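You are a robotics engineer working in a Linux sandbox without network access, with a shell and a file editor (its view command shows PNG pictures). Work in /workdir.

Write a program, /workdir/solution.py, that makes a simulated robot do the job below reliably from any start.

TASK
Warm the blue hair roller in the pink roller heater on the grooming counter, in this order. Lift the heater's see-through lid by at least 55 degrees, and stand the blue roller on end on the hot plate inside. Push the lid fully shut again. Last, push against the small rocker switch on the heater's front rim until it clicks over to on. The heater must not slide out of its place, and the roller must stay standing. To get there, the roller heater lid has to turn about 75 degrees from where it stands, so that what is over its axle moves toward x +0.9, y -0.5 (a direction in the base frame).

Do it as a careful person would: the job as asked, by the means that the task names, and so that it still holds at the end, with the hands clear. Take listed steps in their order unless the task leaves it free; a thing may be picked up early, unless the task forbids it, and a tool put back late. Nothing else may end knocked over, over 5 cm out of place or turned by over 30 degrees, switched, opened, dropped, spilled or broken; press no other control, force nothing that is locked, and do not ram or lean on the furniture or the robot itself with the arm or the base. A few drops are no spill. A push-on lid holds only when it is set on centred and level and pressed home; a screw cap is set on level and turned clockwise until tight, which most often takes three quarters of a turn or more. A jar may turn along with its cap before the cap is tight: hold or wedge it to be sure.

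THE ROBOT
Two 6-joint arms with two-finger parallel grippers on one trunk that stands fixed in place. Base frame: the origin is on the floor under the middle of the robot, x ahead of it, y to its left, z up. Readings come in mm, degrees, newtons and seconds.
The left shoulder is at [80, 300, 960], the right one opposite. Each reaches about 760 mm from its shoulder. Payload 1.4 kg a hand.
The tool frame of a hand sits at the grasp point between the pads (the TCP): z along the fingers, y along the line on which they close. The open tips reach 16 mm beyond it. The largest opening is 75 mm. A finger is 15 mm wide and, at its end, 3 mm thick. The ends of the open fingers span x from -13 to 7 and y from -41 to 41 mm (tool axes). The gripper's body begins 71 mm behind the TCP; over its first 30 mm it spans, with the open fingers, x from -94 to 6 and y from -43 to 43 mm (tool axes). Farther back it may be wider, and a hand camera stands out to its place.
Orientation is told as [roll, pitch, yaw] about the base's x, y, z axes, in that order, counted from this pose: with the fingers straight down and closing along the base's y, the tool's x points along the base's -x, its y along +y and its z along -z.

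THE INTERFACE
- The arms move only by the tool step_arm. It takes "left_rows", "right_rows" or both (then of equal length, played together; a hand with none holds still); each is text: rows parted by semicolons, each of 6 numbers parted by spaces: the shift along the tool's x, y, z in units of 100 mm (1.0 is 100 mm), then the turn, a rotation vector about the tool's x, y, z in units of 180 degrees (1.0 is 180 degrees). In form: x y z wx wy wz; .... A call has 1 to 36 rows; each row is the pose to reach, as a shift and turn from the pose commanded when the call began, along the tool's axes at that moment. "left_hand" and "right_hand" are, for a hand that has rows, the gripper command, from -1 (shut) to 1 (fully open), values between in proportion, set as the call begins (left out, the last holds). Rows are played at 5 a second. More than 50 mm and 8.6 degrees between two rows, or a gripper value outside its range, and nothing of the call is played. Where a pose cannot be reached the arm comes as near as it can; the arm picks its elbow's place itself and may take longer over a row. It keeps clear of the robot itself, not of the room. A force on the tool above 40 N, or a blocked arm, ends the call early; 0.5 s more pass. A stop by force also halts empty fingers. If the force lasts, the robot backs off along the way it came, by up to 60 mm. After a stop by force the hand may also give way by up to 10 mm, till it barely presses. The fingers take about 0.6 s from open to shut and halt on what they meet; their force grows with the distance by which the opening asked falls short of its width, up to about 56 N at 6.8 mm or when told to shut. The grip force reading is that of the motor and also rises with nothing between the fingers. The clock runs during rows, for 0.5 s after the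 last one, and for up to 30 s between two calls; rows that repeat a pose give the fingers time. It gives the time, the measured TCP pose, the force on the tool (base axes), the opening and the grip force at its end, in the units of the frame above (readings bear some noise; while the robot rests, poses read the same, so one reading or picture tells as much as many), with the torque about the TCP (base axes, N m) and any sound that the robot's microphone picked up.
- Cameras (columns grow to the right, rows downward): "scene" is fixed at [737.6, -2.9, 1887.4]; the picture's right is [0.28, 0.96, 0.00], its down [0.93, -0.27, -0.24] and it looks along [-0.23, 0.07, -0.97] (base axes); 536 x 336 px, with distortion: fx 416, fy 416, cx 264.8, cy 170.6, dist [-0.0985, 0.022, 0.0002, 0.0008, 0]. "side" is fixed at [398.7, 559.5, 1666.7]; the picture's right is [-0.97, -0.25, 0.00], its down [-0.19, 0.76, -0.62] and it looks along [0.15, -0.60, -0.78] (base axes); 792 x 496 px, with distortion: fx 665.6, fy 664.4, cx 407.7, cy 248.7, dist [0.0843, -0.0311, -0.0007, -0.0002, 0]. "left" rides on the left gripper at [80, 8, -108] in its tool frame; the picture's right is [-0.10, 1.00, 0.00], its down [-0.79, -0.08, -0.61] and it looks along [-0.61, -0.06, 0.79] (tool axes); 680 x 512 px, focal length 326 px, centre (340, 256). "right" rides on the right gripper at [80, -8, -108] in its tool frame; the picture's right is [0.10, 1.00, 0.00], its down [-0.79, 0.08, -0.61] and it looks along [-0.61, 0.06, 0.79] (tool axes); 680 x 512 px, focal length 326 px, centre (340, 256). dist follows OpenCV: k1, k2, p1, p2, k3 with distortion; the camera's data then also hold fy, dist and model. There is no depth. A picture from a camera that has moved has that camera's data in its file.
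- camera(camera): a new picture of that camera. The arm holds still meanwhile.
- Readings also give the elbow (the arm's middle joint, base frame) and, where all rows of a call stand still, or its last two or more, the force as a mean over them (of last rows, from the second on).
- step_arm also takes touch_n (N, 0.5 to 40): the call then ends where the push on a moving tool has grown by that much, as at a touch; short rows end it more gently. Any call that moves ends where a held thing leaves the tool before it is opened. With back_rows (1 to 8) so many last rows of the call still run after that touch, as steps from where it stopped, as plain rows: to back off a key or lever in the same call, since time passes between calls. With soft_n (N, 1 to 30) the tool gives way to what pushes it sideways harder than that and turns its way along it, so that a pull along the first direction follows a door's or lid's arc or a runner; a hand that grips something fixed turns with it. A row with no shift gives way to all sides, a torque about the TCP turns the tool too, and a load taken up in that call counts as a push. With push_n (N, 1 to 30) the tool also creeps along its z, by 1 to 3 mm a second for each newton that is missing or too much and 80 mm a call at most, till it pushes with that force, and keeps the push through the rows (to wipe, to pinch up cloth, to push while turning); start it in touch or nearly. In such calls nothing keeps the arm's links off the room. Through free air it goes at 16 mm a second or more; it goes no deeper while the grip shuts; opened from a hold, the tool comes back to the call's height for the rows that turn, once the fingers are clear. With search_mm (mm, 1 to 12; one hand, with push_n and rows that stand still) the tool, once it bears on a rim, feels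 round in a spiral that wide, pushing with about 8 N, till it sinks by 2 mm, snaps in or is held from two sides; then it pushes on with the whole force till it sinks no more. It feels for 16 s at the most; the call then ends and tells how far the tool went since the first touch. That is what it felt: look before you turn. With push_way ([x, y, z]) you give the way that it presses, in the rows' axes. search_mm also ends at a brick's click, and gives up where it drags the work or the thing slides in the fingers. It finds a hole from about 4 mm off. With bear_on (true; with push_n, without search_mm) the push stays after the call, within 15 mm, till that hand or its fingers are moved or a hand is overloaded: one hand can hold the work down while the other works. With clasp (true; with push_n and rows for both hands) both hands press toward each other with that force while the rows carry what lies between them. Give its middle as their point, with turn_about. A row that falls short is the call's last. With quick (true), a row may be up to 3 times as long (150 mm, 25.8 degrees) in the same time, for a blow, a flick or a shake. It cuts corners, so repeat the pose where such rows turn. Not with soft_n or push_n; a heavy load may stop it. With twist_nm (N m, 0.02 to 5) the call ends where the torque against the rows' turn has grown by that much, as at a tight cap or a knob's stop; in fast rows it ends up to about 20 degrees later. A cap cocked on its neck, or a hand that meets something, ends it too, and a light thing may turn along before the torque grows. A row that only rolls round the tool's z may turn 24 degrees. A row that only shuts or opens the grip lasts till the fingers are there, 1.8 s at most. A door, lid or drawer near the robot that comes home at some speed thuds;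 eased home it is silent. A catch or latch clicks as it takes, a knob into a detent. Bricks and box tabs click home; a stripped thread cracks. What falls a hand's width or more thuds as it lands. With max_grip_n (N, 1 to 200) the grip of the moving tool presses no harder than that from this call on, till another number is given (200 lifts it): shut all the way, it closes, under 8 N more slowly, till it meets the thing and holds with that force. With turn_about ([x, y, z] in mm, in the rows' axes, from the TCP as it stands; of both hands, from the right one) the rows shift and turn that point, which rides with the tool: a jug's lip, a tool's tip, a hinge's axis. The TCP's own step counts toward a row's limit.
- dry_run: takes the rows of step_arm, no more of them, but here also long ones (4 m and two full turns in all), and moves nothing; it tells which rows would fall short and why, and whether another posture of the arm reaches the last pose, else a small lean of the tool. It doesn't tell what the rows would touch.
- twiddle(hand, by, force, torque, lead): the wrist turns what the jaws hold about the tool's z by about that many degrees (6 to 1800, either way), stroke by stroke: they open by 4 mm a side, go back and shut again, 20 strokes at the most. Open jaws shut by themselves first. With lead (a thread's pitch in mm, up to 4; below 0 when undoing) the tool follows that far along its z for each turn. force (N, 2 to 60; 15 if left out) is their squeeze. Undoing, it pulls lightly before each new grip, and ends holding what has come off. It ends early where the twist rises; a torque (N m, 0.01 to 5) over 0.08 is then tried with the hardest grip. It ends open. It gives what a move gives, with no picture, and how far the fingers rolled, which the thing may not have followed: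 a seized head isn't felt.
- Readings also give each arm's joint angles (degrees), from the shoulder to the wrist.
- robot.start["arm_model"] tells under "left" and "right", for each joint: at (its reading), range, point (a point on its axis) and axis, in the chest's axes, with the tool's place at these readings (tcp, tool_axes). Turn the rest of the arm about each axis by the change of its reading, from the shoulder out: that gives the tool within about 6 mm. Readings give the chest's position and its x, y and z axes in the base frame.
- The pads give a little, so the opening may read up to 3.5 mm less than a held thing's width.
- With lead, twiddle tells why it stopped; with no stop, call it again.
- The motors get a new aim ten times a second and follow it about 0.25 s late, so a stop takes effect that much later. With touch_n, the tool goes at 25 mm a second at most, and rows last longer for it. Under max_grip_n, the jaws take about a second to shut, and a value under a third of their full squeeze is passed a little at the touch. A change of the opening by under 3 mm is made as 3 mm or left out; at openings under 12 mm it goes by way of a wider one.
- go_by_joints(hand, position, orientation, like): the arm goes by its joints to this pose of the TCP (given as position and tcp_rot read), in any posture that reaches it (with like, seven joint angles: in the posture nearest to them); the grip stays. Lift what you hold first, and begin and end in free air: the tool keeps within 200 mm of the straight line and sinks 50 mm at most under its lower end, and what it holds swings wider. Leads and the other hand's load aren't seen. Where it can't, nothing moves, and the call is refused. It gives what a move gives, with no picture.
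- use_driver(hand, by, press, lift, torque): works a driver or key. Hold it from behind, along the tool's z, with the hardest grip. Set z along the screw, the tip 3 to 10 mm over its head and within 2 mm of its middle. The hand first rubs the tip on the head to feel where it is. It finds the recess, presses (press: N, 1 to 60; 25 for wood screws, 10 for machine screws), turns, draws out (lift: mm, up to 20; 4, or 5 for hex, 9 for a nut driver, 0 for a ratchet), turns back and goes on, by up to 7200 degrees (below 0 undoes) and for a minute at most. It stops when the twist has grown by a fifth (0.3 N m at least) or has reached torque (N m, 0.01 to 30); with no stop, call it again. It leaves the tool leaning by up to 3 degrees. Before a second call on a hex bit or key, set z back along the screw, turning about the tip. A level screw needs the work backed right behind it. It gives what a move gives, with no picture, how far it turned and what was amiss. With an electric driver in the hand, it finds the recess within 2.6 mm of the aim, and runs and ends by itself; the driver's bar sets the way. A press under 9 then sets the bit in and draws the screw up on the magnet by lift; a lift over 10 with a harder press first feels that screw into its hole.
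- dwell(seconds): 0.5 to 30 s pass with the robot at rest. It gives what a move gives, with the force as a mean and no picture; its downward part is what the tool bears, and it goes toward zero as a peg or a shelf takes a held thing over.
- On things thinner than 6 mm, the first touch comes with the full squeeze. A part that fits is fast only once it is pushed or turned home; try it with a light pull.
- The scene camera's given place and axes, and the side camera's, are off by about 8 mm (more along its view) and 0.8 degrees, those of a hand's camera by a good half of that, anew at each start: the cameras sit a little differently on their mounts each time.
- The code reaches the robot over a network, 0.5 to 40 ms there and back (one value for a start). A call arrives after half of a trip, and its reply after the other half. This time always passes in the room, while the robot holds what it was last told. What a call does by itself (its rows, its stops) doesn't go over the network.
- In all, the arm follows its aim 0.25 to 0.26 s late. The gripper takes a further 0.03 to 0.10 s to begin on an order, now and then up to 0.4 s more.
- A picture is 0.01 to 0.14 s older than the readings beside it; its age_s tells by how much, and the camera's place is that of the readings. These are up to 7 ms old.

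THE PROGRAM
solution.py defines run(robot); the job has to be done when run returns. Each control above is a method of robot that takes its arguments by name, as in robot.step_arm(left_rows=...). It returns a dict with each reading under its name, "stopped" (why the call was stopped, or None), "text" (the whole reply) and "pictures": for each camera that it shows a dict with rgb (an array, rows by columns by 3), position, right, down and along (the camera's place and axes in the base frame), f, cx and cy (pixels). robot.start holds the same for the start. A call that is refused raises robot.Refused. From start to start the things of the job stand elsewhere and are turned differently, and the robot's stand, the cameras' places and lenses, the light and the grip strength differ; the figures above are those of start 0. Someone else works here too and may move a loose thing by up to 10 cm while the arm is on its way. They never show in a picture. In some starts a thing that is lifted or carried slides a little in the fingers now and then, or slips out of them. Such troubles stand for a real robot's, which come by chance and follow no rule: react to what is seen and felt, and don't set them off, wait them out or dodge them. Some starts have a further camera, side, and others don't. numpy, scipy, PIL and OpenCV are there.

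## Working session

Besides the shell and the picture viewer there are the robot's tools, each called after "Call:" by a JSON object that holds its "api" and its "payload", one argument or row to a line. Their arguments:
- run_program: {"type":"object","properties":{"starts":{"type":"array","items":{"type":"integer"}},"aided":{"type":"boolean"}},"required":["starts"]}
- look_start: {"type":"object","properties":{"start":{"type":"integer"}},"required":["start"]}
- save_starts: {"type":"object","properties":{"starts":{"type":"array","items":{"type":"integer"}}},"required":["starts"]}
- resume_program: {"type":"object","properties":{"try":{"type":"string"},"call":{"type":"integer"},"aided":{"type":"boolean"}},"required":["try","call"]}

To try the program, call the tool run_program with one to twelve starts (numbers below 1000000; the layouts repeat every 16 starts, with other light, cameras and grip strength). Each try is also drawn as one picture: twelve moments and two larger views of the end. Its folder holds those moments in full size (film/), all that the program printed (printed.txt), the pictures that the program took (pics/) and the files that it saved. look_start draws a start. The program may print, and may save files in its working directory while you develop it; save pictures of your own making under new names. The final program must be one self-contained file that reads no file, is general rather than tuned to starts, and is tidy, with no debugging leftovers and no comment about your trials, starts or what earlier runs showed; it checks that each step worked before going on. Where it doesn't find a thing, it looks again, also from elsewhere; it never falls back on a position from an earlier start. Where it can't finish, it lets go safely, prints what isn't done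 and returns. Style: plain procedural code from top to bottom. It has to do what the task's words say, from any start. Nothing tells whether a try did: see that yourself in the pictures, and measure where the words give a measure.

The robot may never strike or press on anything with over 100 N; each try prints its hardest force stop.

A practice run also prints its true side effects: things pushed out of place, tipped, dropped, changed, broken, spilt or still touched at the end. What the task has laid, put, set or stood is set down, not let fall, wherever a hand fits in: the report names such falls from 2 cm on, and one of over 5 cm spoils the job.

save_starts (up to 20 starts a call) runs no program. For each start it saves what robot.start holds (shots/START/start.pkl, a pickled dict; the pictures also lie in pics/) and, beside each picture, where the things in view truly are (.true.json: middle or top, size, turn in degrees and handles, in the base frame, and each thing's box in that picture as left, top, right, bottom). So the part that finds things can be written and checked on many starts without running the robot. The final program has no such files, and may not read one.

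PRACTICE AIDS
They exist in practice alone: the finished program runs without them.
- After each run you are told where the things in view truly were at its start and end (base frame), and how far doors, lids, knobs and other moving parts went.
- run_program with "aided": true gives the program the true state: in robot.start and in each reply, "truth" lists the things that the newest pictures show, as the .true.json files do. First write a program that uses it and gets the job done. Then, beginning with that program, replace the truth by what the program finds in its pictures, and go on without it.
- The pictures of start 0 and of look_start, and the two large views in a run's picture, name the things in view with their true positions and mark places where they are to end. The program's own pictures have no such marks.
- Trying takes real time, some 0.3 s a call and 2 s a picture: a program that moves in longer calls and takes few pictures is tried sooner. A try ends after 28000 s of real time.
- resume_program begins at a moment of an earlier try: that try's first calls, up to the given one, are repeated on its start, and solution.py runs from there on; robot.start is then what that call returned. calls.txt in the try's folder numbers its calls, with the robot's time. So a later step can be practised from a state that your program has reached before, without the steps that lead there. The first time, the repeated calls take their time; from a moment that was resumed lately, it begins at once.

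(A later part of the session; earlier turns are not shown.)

```bash
cd /workdir && wc -l src/*.py && cat src/a_head.py src/c_arm.py
```

```text
  113 src/a_head.py
  421 src/b_vision.py
  213 src/c_arm.py
  160 src/d_lid.py
   40 src/dev.py
  188 src/e_roller.py
 1135 total
"""Warm the blue hair roller in the pink roller heater.

The left hand works the lid and the switch, the right hand carries the roller.
Lengths are in mm and poses are 4 x 4 matrices. Goals are given in the heater's
frame: origin on the counter under its middle, x toward its hinge, y to the left,
z up. A fixed camera finds the heater. Before each fine move the hand's own camera
is fitted to the heater's outline, which tells where that hand truly is.
"""
import itertools

import cv2
import numpy as np
from scipy.ndimage import gaussian_filter1d, map_coordinates
from scipy.optimize import least_squares
from scipy.spatial.transform import Rotation

COUNTER_Z = 850.0
FARTHEST_X = 920.0
UP = np.array([0.0, 0.0, 1.0])
FINGERS_DOWN = np.diag([-1.0, 1.0, -1.0])

# The heater's parts as boxes: low corner, high corner, edge radius.
BASE = ((-85, -120, 0), (85, 120, 35), 10.7)
TRAY = ((-42, -115.7, 35), (83.2, 115.7, 66.4), 11.6)
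RIM = ((-39.6, -113.3, 35), (80.8, 113.3, 65), 0.0)
WELL = ((-38.4, -112.1, 35), (79.6, 112.1, 65), 0.0)
LID = ((-40.1, -117.6, 62.4), (86.4, 117.6, 112.3), 14.5)
TAB = ((-61.4, -25, 84.8), (-42, 25, 89.9), 2.0)
ROCKER = ((-75.8, -91.7, 35.5), (-53.6, -78.7, 41.8), 2.0)
PLATE = ((-36, -109.3, 35), (76.6, 109.3, 39), 0.0)
HINGE = np.array([85.2, 0.0, 65.7])
ROCKER_PIVOT = np.array([-64.7, -85.2, 35.0])
ROCKER_OFF, ROCKER_ON = 12.0, -12.0
LAMPS = (((-64.4, -40.0, 35.3), -1), ((-64.4, -19.9, 35.3), 1))

ROLLER_RADIUS, ROLLER_HEIGHT = 17.7, 56.0

# A finger's outline as its camera sees it (tool axes, y from its inner face).
FINGER = np.array([[-41.7, 0, -36], [-9.1, 0, 12.9], [7.5, 0, 12.3],
                   [7.5, 2.3, 12.3], [7.5, 6.4, -14], [7.5, 18.9, -44]])
FULL_OPENING = 75.0
CAMERA, CAMERA_RADIUS = np.array([80.0, 0.0, -108.0]), 16.0
GRIP_FORCE = 15.0
RELEASE_OPENING = 52.0
HOVER = 42.0
LEANS = (0, -3, 3, -6, 6, -9, 9)
LOWER_TIP = np.array([-3, -FULL_OPENING / 2, 16])
SHUT_TIP = np.array([7.0, 0.0, 16.0])
FRONT_VIEW = (-150, 0, 155)
LID_WIDE_OPEN, LID_OPEN_ENOUGH = 76.0, 68.0


class Unfinished(Exception):
    """A step could not be done."""


# ---------------------------------------------------------------- geometry

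def pose(position=(0, 0, 0), axes=None):
    matrix = np.eye(4)
    matrix[:3, 3] = position
    if axes is not None:
        matrix[:3, :3] = axes
    return matrix


def turn(axis, degrees):
    return Rotation.from_euler(axis, degrees, degrees=True).as_matrix()


def apply(matrix, points):
    return np.asarray(points, float) @ matrix[:3, :3].T + matrix[:3, 3]


def unit(vectors):
    return vectors / np.maximum(np.linalg.norm(vectors, axis=-1, keepdims=True), 1e-9)


def aim(heading, pitch, roll=0.0):
    """Tool axes for fingers that point along a heading, pitch degrees below level."""
    return turn("z", heading) @ turn("y", pitch - 90) @ FINGERS_DOWN @ turn("z", roll)


def tool_pose(point, axes, tool_point=(0, 0, 0)):
    """The pose with these axes that puts a point of the tool at the given point."""
    return pose(np.asarray(point, float) - axes @ np.asarray(tool_point, float), axes)


def nudged(matrix, change, about):
    """The pose shifted by change[:3] and turned by change[3:6] about a point."""
    axes = Rotation.from_rotvec(change[3:6]).as_matrix()
    return pose(about + change[:3] - axes @ about, axes) @ matrix


def apart(first, second):
    """Distance and angle between two poses."""
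    angle = Rotation.from_matrix(first[:3, :3].T @ second[:3, :3]).magnitude()
    return np.linalg.norm(first[:3, 3] - second[:3, 3]), np.degrees(angle)


def swung(pivot, degrees):
    """The motion of a part that turns about an axle along the heater's y."""
    axes = turn("y", degrees)
    return pose(pivot - axes @ pivot, axes)


def hidden_by(box, eye, points, motion=np.eye(4), stop=False):
    """Whether the lines of sight through the points (with stop: up to them) meet the box."""
    back = np.linalg.inv(motion)
    eye, points = apply(back, eye), apply(back, points)
    ends = [(np.array(corner) - eye) / (points - eye + 1e-9) for corner in box[:2]]
    return np.minimum(*ends).max(1) < np.minimum(np.maximum(*ends).min(1), 1 if stop else np.inf)


# ---------------------------------------------------------------- arms

def take_reply(job, reply):
    for name, hand in job["hands"].items():
        hand["read"] = pose(reply[name + "_position"],
                            turn("xyz", reply[name + "_tcp_rot"]) @ FINGERS_DOWN)
        hand["opening"] = reply[name + "_width"]
    job["clicked"] = "click" in reply["text"]
    return reply


def arm_sizes(model, chest):
    """Link lengths and offsets of an arm from the robot's model of it."""
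    joints, axes = np.array(model["point"]), np.array(model["tool_axes"])
    tcp = np.array(model["tcp"])
    return {"foot": joints[0, :2] + chest[:2], "shoulder_z": joints[1, 2] + chest[2],
            "shoulder_out": np.linalg.norm((joints[1] - joints[0])[:2]),
            "upper": np.linalg.norm(joints[3] - joints[1]),
            "fore": np.linalg.norm(joints[4] - joints[3]),
            "wrist": (joints[5] - joints[4]) @ axes[2],
            "tcp": np.array([(tcp - joints[6]) @ axes[0], 0, (tcp - joints[5]) @ axes[2]])}


def true_pose(job, hand):
    """Where the tool truly is, in the heater's frame."""
    read = np.linalg.inv(job["heater"]) @ hand["read"]
    return nudged(read, hand["error"], read[:3, 3])


def as_read(job, hand, goal):
    """What the readings will be when the tool is truly at the goal."""
    return job["heater"] @ nudged(goal, -hand["error"], goal[:3, 3])


def slack(job, hand, goal):
    """How far the goal is within the arm's reach (mm; a wrist degree counts as 3)."""
    arm, goal = hand["arm"], as_read(job, hand, goal)
    fingers, wrist = goal[:3, 2], apply(goal, -arm["tcp"])
    out = np.append(unit(wrist[:2] - arm["foot"]), 0)
    link = unit(np.array([fingers @ out, fingers[2]]))
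    span = np.array([np.linalg.norm(wrist[:2] - arm["foot"]) - arm["shoulder_out"],
                     wrist[2] - arm["shoulder_z"]]) - arm["wrist"] * link
    length = np.linalg.norm(span)
    bend = np.arccos(np.clip((length ** 2 + arm["fore"] ** 2 - arm["upper"] ** 2)
                             / (2 * length * arm["fore"]), -1, 1))
    wrist_pitch = np.degrees(np.arctan2(span[1], span[0]) - bend - np.arctan2(link[1], link[0]))
    unrolled_x = link[1] * out - link[0] * UP
    roll = np.degrees(np.arccos(np.clip(unrolled_x @ goal[:3, 0], -1, 1)))
    return min(arm["upper"] + arm["fore"] - length,
               3 * (88 - abs(wrist_pitch - 13.5)), 3 * (118 - roll))


def box_distance(box, points):
    """Signed distances of points from a box."""
    low, high = np.array(box[0]), np.array(box[1])
    beyond = np.maximum(low - points, points - high)
    return np.linalg.norm(np.maximum(beyond, 0), axis=1) + np.minimum(beyond.max(1), 0)


def clearance(job, hand, goal, opening):
    """How far the fingers, gripper and camera stay from the counter and the heater."""
    half = opening / 2
    corners = np.array([[6, 43, -101], [7, half + 19, -44], [7, half + 7, -14], [7, half + 3, 16],
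                        [-13, half + 3, 16], [-42, half + 12, -36], [-92, half + 15, -55],
                        [-94, 43, -101]])
    side = np.linspace(corners[:-1], corners[1:], 5).reshape(-1, 3)
    points = apply(goal, np.vstack([side, side * [1, -1, 1], CAMERA]))
    well = (np.subtract(WELL[0], (0, 0, 99)), np.add(WELL[1], (0, 0, 99)))
    distances = np.min([points[:, 2], box_distance(BASE, points), box_distance(PLATE, points),
                        np.maximum(box_distance(TRAY, points), -box_distance(well, points)),
                        box_distance(LID, apply(swung(HINGE, -job["lid"]), points))], axis=0)
    distances[-1] -= CAMERA_RADIUS
    return distances.min()


def steepest(job, hand, goal_at, pitches, spare=12):
    """The goal with the first of the pitches that leaves reach to spare."""
    goals = [goal_at(pitch) for pitch in pitches]
    return max(goals, key=lambda goal: min(slack(job, hand, goal), spare))


def heading_to(job, hand, point):
    """The heading, in the heater's frame, from the arm's foot to a point."""
    way = np.asarray(point)[:2] - arm_foot(job, hand)
    return np.degrees(np.arctan2(way[1], way[0]))


def arm_foot(job, hand):
    return apply(np.linalg.inv(job["heater"]), np.append(hand["arm"]["foot"], 0))[:2]


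def command(job, hand, aims, step=30.0, opening=None, rest=2, **options):
    """Leads the commanded pose through the aims (base frame) in straight lines."""
    path = [hand["aim"]]
    for end in aims:
        start = path[-1]
        distance, angle = apart(start, end)
        count = int(max(distance / step, angle / (step / 4.5))) + 1
        spin = Rotation.from_matrix(start[:3, :3].T @ end[:3, :3]).as_rotvec()
        path += [pose(start[:3, 3] + share * (end - start)[:3, 3],
                      start[:3, :3] @ Rotation.from_rotvec(share * spin).as_matrix())
                 for share in np.arange(1, count + 1) / count]
    path = path[1:] + path[-1:] * rest
    if opening is not None:
        options[hand["name"] + "_hand"] = float(np.clip(2 * opening / FULL_OPENING - 1, -1, 1))
    for first in range(0, len(path), 25):
        part = path[first:first + 25]
        rows = []
        for aim_now in part:
            change = np.linalg.inv(hand["aim"]) @ aim_now
            spin = Rotation.from_matrix(change[:3, :3]).as_rotvec()
            rows.append(" ".join("%.5f" % v for v in np.r_[change[:3, 3] / 100, spin / np.pi]))
        reply = take_reply(job, job["robot"].step_arm(**{hand["name"] + "_rows": ";".join(rows)},
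                                                      **options))
        hand["aim"] = part[-1]
        if reply["stopped"] or "out of reach" in reply["text"]:
            hand["aim"] = hand["read"]
            return False
    return True


def move(job, hand, *goals, **options):
    """Moves the tool through true goals."""
    return command(job, hand, [as_read(job, hand, goal) for goal in goals], **options)


def shift(job, hand, by, **options):
    """Shifts the commanded pose along the heater's axes."""
    return command(job, hand, [pose(job["heater"][:3, :3] @ by) @ hand["aim"]], **options)


def advance(job, hand, goal, **options):
    """Moves on to a true goal from where the tool is, keeping the lead that it needs."""
    lead = (hand["aim"] - hand["read"])[:3, 3]
    return command(job, hand, [pose(lead) @ as_read(job, hand, goal)], **options)


def settle(job, hand, goal, within=1.5, tries=5):
    """Takes out what the soft joints fall short of the goal."""
    for _ in range(tries):
        short = (goal - true_pose(job, hand))[:3, 3]
        if np.linalg.norm(short) < within:
            break
        shift(job, hand, short * min(0.8, 8 / np.linalg.norm(short)), step=10, rest=1)


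def pressing_way(goal):
    """The way to send a soft arm so that it presses straight down: its tip gives way
    outward as well as upward."""
    fingers = goal[:3, 2]
    return -UP - (0.14 - 0.3 * fingers[2]) * unit(fingers * [1, 1, 0])


def set_fingers(job, hand, opening, **options):
    command(job, hand, [hand["aim"]], opening=opening, rest=4, **options)


def park(job, hand):
    """Draws the hand back, high and clear of the counter."""
    command(job, hand, [pose(hand["home"], aim(0, 65))])


def take_picture(job, name):
    return job["robot"].camera(camera=name)["pictures"][name]


def hand_view(job, hand):
    picture = take_picture(job, hand["name"])
    return picture, colour_maps(picture)


def register(job, hand, view=None, afresh=False, lid_unknown=False):
    """Fits the hand's camera to the heater, to learn where the hand truly is."""
    picture, maps = view or hand_view(job, hand)
    tool = true_pose(job, hand)
    camera, about = tool @ hand["mount"], tool[:3, 3]
    if afresh or hand["registered"] is None:
        spread, wide, roll = np.repeat([15, 0.07], 3), np.arange(-14, 14.1), np.arange(-9, 9.1, 3)
    else:
        distance, angle = apart(hand["registered"], hand["read"])
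        spread = np.repeat([2 + distance / 60 + angle / 40, 0.008 + distance / 2e4 + angle / 1e4], 3)
        wide, roll = np.arange(-6, 6.1), np.arange(-2, 2.1, 2)
    spins = np.radians(list(itertools.product(wide, wide, roll))) @ camera[:3, :3].T
    lever = camera[:3, 3] - about
    guesses = np.c_[lever - Rotation.from_rotvec(spins).apply(lever), spins]
    for lid in [job["lid"]] + [0.0 if job["lid"] > 5 else LID_WIDE_OPEN] * lid_unknown:
        change, doubt, count, share = fit_heater(
            picture, maps, camera, about, spread,
            lambda eye: heater_outline(eye, lid, job["rocker"]), guesses)
        trace("register", hand["name"], change[:3], np.degrees(change[3:]), "doubt", doubt[:3], count, share)
        if count >= 70 and share >= 0.5:
            spin = Rotation.from_rotvec(change[3:]) * Rotation.from_rotvec(hand["error"][3:])
            hand["error"] = np.r_[hand["error"][:3] + change[:3], spin.as_rotvec()]
            hand["registered"] = hand["read"]
            return True
    return False


def begin(robot):
    job = {"robot": robot, "heater": np.eye(4), "lid": 0.0, "rocker": ROCKER_OFF, "hands": {},
           "fixed": [name for name in ("scene", "side") if name in robot.start["pictures"]]}
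    chest = np.array(robot.start["chest position"])
    for name in ("left", "right"):
        job["hands"][name] = {"name": name, "error": np.zeros(6), "registered": None,
                              "arm": arm_sizes(robot.start["arm_model"][name], chest)}
    take_reply(job, robot.start)
    for name, hand in job["hands"].items():
        hand["aim"] = hand["read"]
        hand["home"] = np.append(hand["arm"]["foot"] + [350, 0], COUNTER_Z + 160)
        hand["mount"] = fit_mount(robot.start["pictures"][name], hand["read"], hand["opening"])
    return job
```

```bash
cd /workdir && cat src/d_lid.py src/e_roller.py src/dev.py build.py sh.sh
```

```text
# ---------------------------------------------------------------- the heater

def find_heater(job):
    for _ in range(2):
        for name in job["fixed"]:
            heater = heater_from_afar(take_picture(job, name), job["lid"])
            if heater is not None:
                job["heater"] = heater
                for hand in job["hands"].values():
                    hand["error"], hand["registered"] = np.zeros(6), None
                return
        for hand in job["hands"].values():
            park(job, hand)
    raise Unfinished("the heater is not to be seen")


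def sight_heater(job, hand, point, opening=FULL_OPENING):
    """Takes the hand to a point before the heater, registers it there and reads the
    angles of the lid and the rocker."""
    for back in (0, 30, 60):
        spot = np.add(point, (-back, 0, back / 2))
        heading = heading_to(job, hand, spot) * (0.5 if hand["name"] == "left" else 1)
        move(job, hand, steepest(job, hand, lambda pitch: pose(spot, aim(heading, pitch)),
                                 range(48, 25, -4)), opening=opening)
        view = hand_view(job, hand)
        if (register(job, hand, view, afresh=True, lid_unknown=True)
                and np.linalg.norm(hand["error"][:2]) < 50):
            camera = true_pose(job, hand) @ hand["mount"]
            if hand["name"] == "left":
                job["lid"] = best_angle(*view, camera, lid_outline, np.arange(-2, 97, 0.5))
            job["rocker"] = best_angle(*view, camera, rocker_outline, np.arange(-18, 19, 2.0))
            state(job, hand, "lid %.1f rocker %.0f" % (job["lid"], job["rocker"]))
            return view
        park(job, hand)
        find_heater(job)
    raise Unfinished("the hand's camera does not make out the heater")


def on_edge(job, hand, point):
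    """The pose with the open fingers one above the other and the lower tip at the point."""
    heading = np.clip(heading_to(job, hand, HINGE) - 12, -15, 15)
    return steepest(job, hand, lambda pitch: tool_pose(point, aim(heading, pitch, 90), LOWER_TIP),
                    range(10, -13, -2))


def flat_on(job, hand, point, tool_point):
    """The pose with the shut fingers nearly level and a point of their underside at the point."""
    heading = heading_to(job, hand, point)
    return steepest(job, hand, lambda pitch: tool_pose(point, aim(heading, pitch), tool_point),
                    range(16, -13, -2), spare=15)


def angle_about_hinge(point):
    return np.degrees(np.arctan2(point[2] - HINGE[2], HINGE[0] - point[0]))


def lift_lid(job, hand):
    """Slips the lower fingertip under the lid's tab and takes it along the tab's arc."""
    contact = np.array([-51, 0, TAB[0][2]])
    under = apply(swung(HINGE, job["lid"]), contact - 11 * UP)
    move(job, hand, pose((-125, 0, under[2] + 65), aim(0, 28, 45)),
         on_edge(job, hand, under - (40, 0, 0)))
    register(job, hand)
    goal = on_edge(job, hand, under - (22, 0, 0))
    move(job, hand, goal, step=10)
    settle(job, hand, goal, within=2.5)
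    if not register(job, hand):
        return
    goal = on_edge(job, hand, under)
    advance(job, hand, goal, step=6, rest=1)
    settle(job, hand, goal, within=2.5, tries=3)
    for _ in range(30):
        angle = (angle_about_hinge(apply(true_pose(job, hand), LOWER_TIP))
                 - angle_about_hinge(contact))
        state(job, hand, "lift %.1f r %.1f" % (angle, np.linalg.norm((apply(true_pose(job, hand), LOWER_TIP) - HINGE)[::2]) - 137.5), "scene")
        if angle > LID_WIDE_OPEN - 1 or apart(hand["aim"], hand["read"])[0] > 70:
            break
        ahead = apply(swung(HINGE, min(angle + 6, LID_WIDE_OPEN + 1)), contact)
        if not advance(job, hand, on_edge(job, hand, ahead), step=10, rest=0):
            break
    job["lid"] = max(angle, 0.0)
    shift(job, hand, apply(pose(axes=turn("y", job["lid"] / 2)), (-50, 0, -8)), step=12, rest=0)
    move(job, hand, pose((-125, 0, max(true_pose(job, hand)[2, 3] - 50, 140)), aim(0, 28, 45)), rest=0)


def open_lid(job, hand):
    for _ in range(4):
        sight_heater(job, hand, FRONT_VIEW)
        if job["lid"] >= LID_OPEN_ENOUGH:
            return park(job, hand)
        lift_lid(job, hand)
    raise Unfinished("the lid does not open far enough")


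def draw_lid(job, hand, depth):
    """Draws the steep lid forward with the fingertips on its front wall, beside the tab."""
    def wall_at(angle):
        return flat_on(job, hand, apply(swung(HINGE, angle), (LID[0][0], -48, 82)), SHUT_TIP)

    first = wall_at(job["lid"])
    move(job, hand, pose((-70, 0, 22)) @ first, pose(16 * UP) @ first, step=20)
    state(job, hand, "above wall", "scene")
    for angle in np.linspace(job["lid"], 42, 8):
        move(job, hand, pose(depth * pressing_way(first)) @ wall_at(angle), step=6, rest=0)
        state(job, hand, "draw %.0f" % angle, "scene")
    shift(job, hand, (-45, 0, depth + 25), step=12, rest=0)
    job["lid"] = 45.0


def press_lid(job, hand, depth):
    """Eases the lid down and presses it home, the fingers flat on its upper front edge."""
    def edge_at(angle):
        return flat_on(job, hand, apply(swung(HINGE, angle), (-37, -52, 111)), SHUT_TIP - (0, 0, 24))

    first, last = edge_at(job["lid"]), edge_at(0)
    move(job, hand, pose((-70, 0, 45)) @ first, pose(25 * UP) @ first, step=20)
    state(job, hand, "above edge", "scene")
    for angle in np.linspace(job["lid"], 0, 9):
        move(job, hand, edge_at(angle), step=5, rest=0)
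        state(job, hand, "down %.0f" % angle, "scene")
    for _ in range(4):
        shift(job, hand, depth / 4 * pressing_way(last), step=4, rest=0)
        state(job, hand, "home", "scene")
    move(job, hand, pose(35 * UP) @ last, step=12, rest=0)
    job["lid"] = 0.0


def close_lid(job, hand):
    for attempt in range(7):
        sight_heater(job, hand, FRONT_VIEW, opening=0)
        if job["lid"] < 1:
            return
        if job["lid"] > 53:
            draw_lid(job, hand, 16 + 6 * attempt)
        else:
            press_lid(job, hand, 25 + 8 * attempt)
    raise Unfinished("the lid does not stay shut")


def switch_on(job, hand):
    """Presses the raised front end of the rocker straight down with the shut fingers."""
    end = np.array([-71, ROCKER_PIVOT[1], 43])
    for _ in range(4):
        sight_heater(job, hand, end + (-45, 0, 60), opening=0)
        if job["rocker"] < -4:
            return park(job, hand)
        goal = tool_pose(end, aim(heading_to(job, hand, end), 40), SHUT_TIP)
        move(job, hand, pose(16 * UP) @ goal, step=12)
        register(job, hand)
        settle(job, hand, pose(8 * UP) @ goal)
        state(job, hand, "over rocker", "left")
        for _ in range(10):
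            shift(job, hand, 7 * pressing_way(goal), step=7, rest=0)
            state(job, hand, "press", "scene")
            if job["clicked"]:
                break
        move(job, hand, pose(25 * UP) @ goal, step=12, rest=0)
    raise Unfinished("the switch does not click over")


# ---------------------------------------------------------------- the roller

def roller_from_afar(job):
    """Places of blue things of the roller's size on the counter, the likeliest first."""
    for name in job["fixed"]:
        picture = take_picture(job, name)
        camera, found = camera_pose(picture), []
        for border in blue_patches(colour_maps(picture), 40):
            middle = (border.min(0) + border.max(0)) / 2
            place = at_height(picture, camera, middle, COUNTER_Z + ROLLER_HEIGHT / 2)[0]
            size = (np.sqrt(cv2.contourArea(cv2.convexHull(border.astype(np.float32))))
                    * np.linalg.norm(place - camera[:3, 3]) / picture["f"])
            trace("blue", name, place, size)
            if 430 < place[0] < FARTHEST_X and abs(place[1]) < 650 and 22 < size < 60:
                found.append((abs(size - 40), apply(np.linalg.inv(job["heater"]), place)))
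        yield from (place for _, place in sorted(found, key=lambda entry: entry[0]))


def sight_roller(job, hand, near, view=None, axis=None):
    """The roller's middle and axis as the hand's camera sees them, or None."""
    picture, maps = view or hand_view(job, hand)
    camera = true_pose(job, hand) @ hand["mount"]
    guesses = [(UP, 3)] + [(turn("z", yaw)[0], 10) for yaw in range(0, 180, 45)]
    if axis is not None:
        guesses = [(axis, 15)]
    best, least = None, 1.5
    for border in blue_patches(maps, 300)[:4]:
        for guess, spread in guesses:
            middle, seen_axis, error = fit_roller(picture, maps, camera, border, guess, spread, True)
            if error < least and np.linalg.norm(middle - near) < 150:
                best, least = (middle, seen_axis), error
    trace("roller", *(best or ()), least)
    return best


def best_placing(job, hand, middle, axis, leans=(0,)):
    """The best pose that stands a roller, held so in the tool's axes, on the plate; and its merit."""
    best, most = None, -np.inf
    for x, y, lean in itertools.product(range(-6, 21, 5), range(-80, 1, 10), leans):
        spot = np.array([x, y, PLATE[1][2] + ROLLER_HEIGHT / 2])
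        axes = aim(heading_to(job, hand, spot), 30)
        axes = Rotation.align_vectors([UP], [axes @ axis])[0].as_matrix() @ axes @ turn("y", lean)
        goal = tool_pose(spot, axes, middle)
        reach = slack(job, hand, pose(HOVER * UP) @ goal)
        room = min(clearance(job, hand, pose(rise * UP) @ goal, RELEASE_OPENING) for rise in (0, HOVER))
        merit = (2 * min(reach - 10, 0) + 2 * min(room - 10, 0) + min(reach, 20) / 4 + min(room, 20) / 4
                 - abs(y) / 12 - abs(x - 19) / 8 - lean ** 2 / 6)
        if merit > most:
            best, most = goal, merit
            DEV["plan"] = (x, y, lean, reach, room)
    return best, most


def best_grip(job, hand, middle):
    """The pose in which to take the standing roller so that it can be put on the plate."""
    best, most = None, -np.inf
    for pitch in range(26, 48, 3):
        axes = aim(heading_to(job, hand, middle), pitch)
        camera_drop = CAMERA_RADIUS - (axes @ (CAMERA - (0, 0, 5)))[2]
        rise = np.clip(camera_drop + 10 - ROLLER_HEIGHT / 2, 2, 18)
        goal = tool_pose(middle + rise * UP, axes, (0, 0, 5))
        merit = (best_placing(job, hand, apply(np.linalg.inv(goal), middle), axes.T @ UP)[1]
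                 + 2 * min(slack(job, hand, goal) - 15, 0) - rise / 3
                 + 2 * min(clearance(job, hand, goal, FULL_OPENING) - 8, 0))
        trace("grip", pitch, rise, merit, np.array(DEV["plan"]))
        if merit > most:
            best, most = goal, merit
    return best


def holds_roller(hand):
    return 24 < hand["opening"] < 40


def pick_roller(job, hand):
    """Takes the roller; gives its middle and axis in the tool's axes, or None."""
    for place in roller_from_afar(job):
        heading = heading_to(job, hand, place)
        back = -turn("z", heading)[:, 0]
        move(job, hand, steepest(job, hand, lambda pitch: pose(
            place + 80 * back + 90 * UP, aim(heading, pitch)), range(50, 25, -5)), opening=FULL_OPENING)
        seen = sight_roller(job, hand, place)
        if seen is not None:
            break
        park(job, hand)
    else:
        return None
    middle, axis = seen
    grip = best_grip(job, hand, middle)
    back = -unit(grip[:3, 2] * [1, 1, 0])
    for offset in (55 * back + 20 * UP, 25 * back + 4 * UP, 0 * back):
        goal = pose(offset) @ grip
        move(job, hand, goal, step=15)
        settle(job, hand, goal, within=3 if offset.any() else 2, tries=1 if offset.any() else 4)
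        seen = sight_roller(job, hand, middle)
        state(job, hand, "approach")
        if seen is None or seen[1][2] < 0.9 or np.linalg.norm(seen[0] - middle) > 20:
            shift(job, hand, 50 * back + 50 * UP)
            return None
        grip, middle = pose(seen[0] - middle) @ grip, seen[0]
    settle(job, hand, grip, within=2, tries=2)
    set_fingers(job, hand, 0, max_grip_n=GRIP_FORCE)
    state(job, hand, "gripped", "right")
    tool = np.linalg.inv(true_pose(job, hand))
    shift(job, hand, 45 * UP, step=12)
    state(job, hand, "lifted")
    return held_roller(job, hand, (apply(tool, middle), tool[:3, :3] @ UP))


def held_roller(job, hand, held, view=None):
    """Looks how the roller lies in the fingers now; None if it is gone."""
    tool = true_pose(job, hand)
    if not holds_roller(hand):
        return None
    seen = sight_roller(job, hand, apply(tool, held[0]), view, tool[:3, :3] @ held[1])
    if seen is None:
        return held
    trace("held", apply(np.linalg.inv(tool), seen[0]), tool[:3, :3].T @ seen[1])
    return apply(np.linalg.inv(tool), seen[0]), tool[:3, :3].T @ seen[1]


def place_roller(job, hand, held):
    """Carries the roller over the plate and sets it down; whether it then stands there."""
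    goal = best_placing(job, hand, *held, LEANS)[0]
    hover = pose(HOVER * UP) @ goal
    here = true_pose(job, hand)
    drawn_back = pose(-40 * unit(here[:3, 2] * [1, 1, 0]) + 30 * UP) @ here
    beside = pose((-35, -165, hover[2, 3] + 25), hover[:3, :3])
    for stops in ((drawn_back, beside), (hover,)):
        move(job, hand, *stops, step=20)
        view = hand_view(job, hand)
        register(job, hand, view, afresh=len(stops) > 1)
        held = held_roller(job, hand, held, view)
        state(job, hand, "carry")
        if held is None:
            return False
    goal = best_placing(job, hand, *held, LEANS)[0]
    trace("place", np.array(DEV["plan"]))
    advance(job, hand, pose(12 * UP) @ goal, step=8)
    for _ in range(12):
        tool = true_pose(job, hand)
        gap = apply(tool, held[0])[2] - ROLLER_HEIGHT / 2 - PLATE[1][2]
        state(job, hand, "lower %.1f" % gap, "scene")
        sideways = np.clip((goal - tool)[:3, 3] * [0.7, 0.7, 0], -3, 3)
        shift(job, hand, sideways * (gap > 5) + 5 * pressing_way(goal) * [gap < 5, gap < 5, 1], step=5, rest=0)
        if not holds_roller(hand):
            return False
        if gap < 5 and tool[2, 3] - true_pose(job, hand)[2, 3] < 1:
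            break
    middle = apply(true_pose(job, hand), held[0])
    state(job, hand, "down", "right")
    set_fingers(job, hand, RELEASE_OPENING)
    state(job, hand, "released", "right")
    shift(job, hand, -40 * tool[:3, 2] + 20 * UP, step=10, rest=0)
    move(job, hand, pose(-70 * tool[:3, 2] + 40 * UP) @ tool, step=20)
    view = hand_view(job, hand)
    register(job, hand, view)
    seen = sight_roller(job, hand, middle, view)
    state(job, hand, "left standing")
    return seen is not None and seen[1][2] > 0.95


def load_roller(job, hand):
    park(job, hand)
    sight_heater(job, hand, (-130, -200, 150))
    for _ in range(6):
        held = pick_roller(job, hand)
        placed = held is not None and place_roller(job, hand, held)
        park(job, hand)
        if placed:
            return
    raise Unfinished("the roller does not stand on the hot plate")


def run(robot):
    job = begin(robot)
    left, right = job["hands"]["left"], job["hands"]["right"]
    try:
        find_heater(job)
        park(job, left)
        open_lid(job, left)
        load_roller(job, right)
        close_lid(job, left)
        switch_on(job, left)
    except Unfinished as trouble:
        print("Not done:", trouble)

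# ---- dev only
import pickle, sys, traceback
DEV = {"log": [], "truth": {}, "job": None, "n": 0}
def trace(*a):
    f = lambda v: np.round(v, 1).tolist() if isinstance(v, np.ndarray) else (round(float(v), 2) if isinstance(v, (float, np.floating)) else v)
    print("[%d]" % DEV["n"], *[f(v) for v in a], file=open("log.txt", "a"))
def snap():
    j = DEV["job"]
    return None if j is None else pickle.loads(pickle.dumps({k: v for k, v in j.items() if k != "robot"}))
class Spy:
    def __init__(s, r):
        s.r = r; s.start = r.start; s.Refused = r.Refused; s.keep("start", {}, r.start)
    def keep(s, name, kw, rep):
        for t in rep.get("truth") or []: DEV["truth"][t["name"]] = t
        if "left_position" in rep: DEV["last"] = rep
        DEV["log"].append((name, kw, rep, snap()))
        extra = [l for l in rep["text"].split("\n") if l.split(":")[0] not in KNOWN and "joints allow" not in l and "mean force" not in l]
        if extra and name not in ("start", "camera"): trace("   >>", rep["stopped"], extra)
        return rep
    def __getattr__(s, name):
        def call(**kw):
            DEV["n"] += 1
            return s.keep(name, kw, getattr(s.r, name)(**kw))
        return call
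KNOWN = {"t", "chest position", "chest axes"} | {h + "_" + k for h in ("left", "right") for k in ("position", "tcp_rot", "contact_force", "ft_torque", "width", "finger_force", "joint angles", "elbow")}
def state(job, hand, tag="", peek=False):
    if peek and DEV["truth"]: job["robot"].camera(camera=peek)
    r = DEV["last"]; T = DEV["truth"]; h = hand["name"]; A = job["heater"][:3, :3].T
    tr = [T["roller heater lid"]["now"], T["roller heater switch"]["now"], T["roller heater"]["centre"], T["roller heater"]["yaw"], T["blue hair roller"]["centre"]] if T else ""
    trace(tag, "t", r["t"], "tcp", true_pose(job, hand)[:3, 3], "lag", A @ (hand["read"] - hand["aim"])[:3, 3], "F", A @ r[h + "_contact_force"], "w", hand["opening"], tr)
_begin = begin
def begin(robot):
    DEV["job"] = _begin(robot); return DEV["job"]
_run = run
def run(robot):
    try: _run(Spy(robot))
    except Exception:
        trace(traceback.format_exc()); raise
    finally: pickle.dump(DEV["log"], open("log.pkl", "wb"))
import sys,re,glob
mode=sys.argv[1]
parts=sorted(glob.glob('src/[a-z]_*.py'))
s=''.join(open(f).read() for f in parts)
if mode=='final':
    import ast
    lines=s.split('\n'); drop=set()
    for n in ast.walk(ast.parse(s)):
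        if isinstance(n,ast.Expr) and isinstance(n.value,ast.Call) and getattr(n.value.func,'id','') in('trace','state'):
            drop|=set(range(n.lineno-1,n.end_lineno))
    s='\n'.join(l for i,l in enumerate(lines) if i not in drop).rstrip('\n')+'\n'
else:
    if mode!='dev': s+=open(mode).read()
    s+=open('src/dev.py').read()
open(sys.argv[2] if len(sys.argv)>2 else 'solution.py','w').write(s); compile(s,'x','exec')
#!/bin/bash
# compact log view
sed -E 's/\.0([],])/\1/g; s/, /,/g; s/-0([],])/0\1/g' runs/$1/log.txt
```

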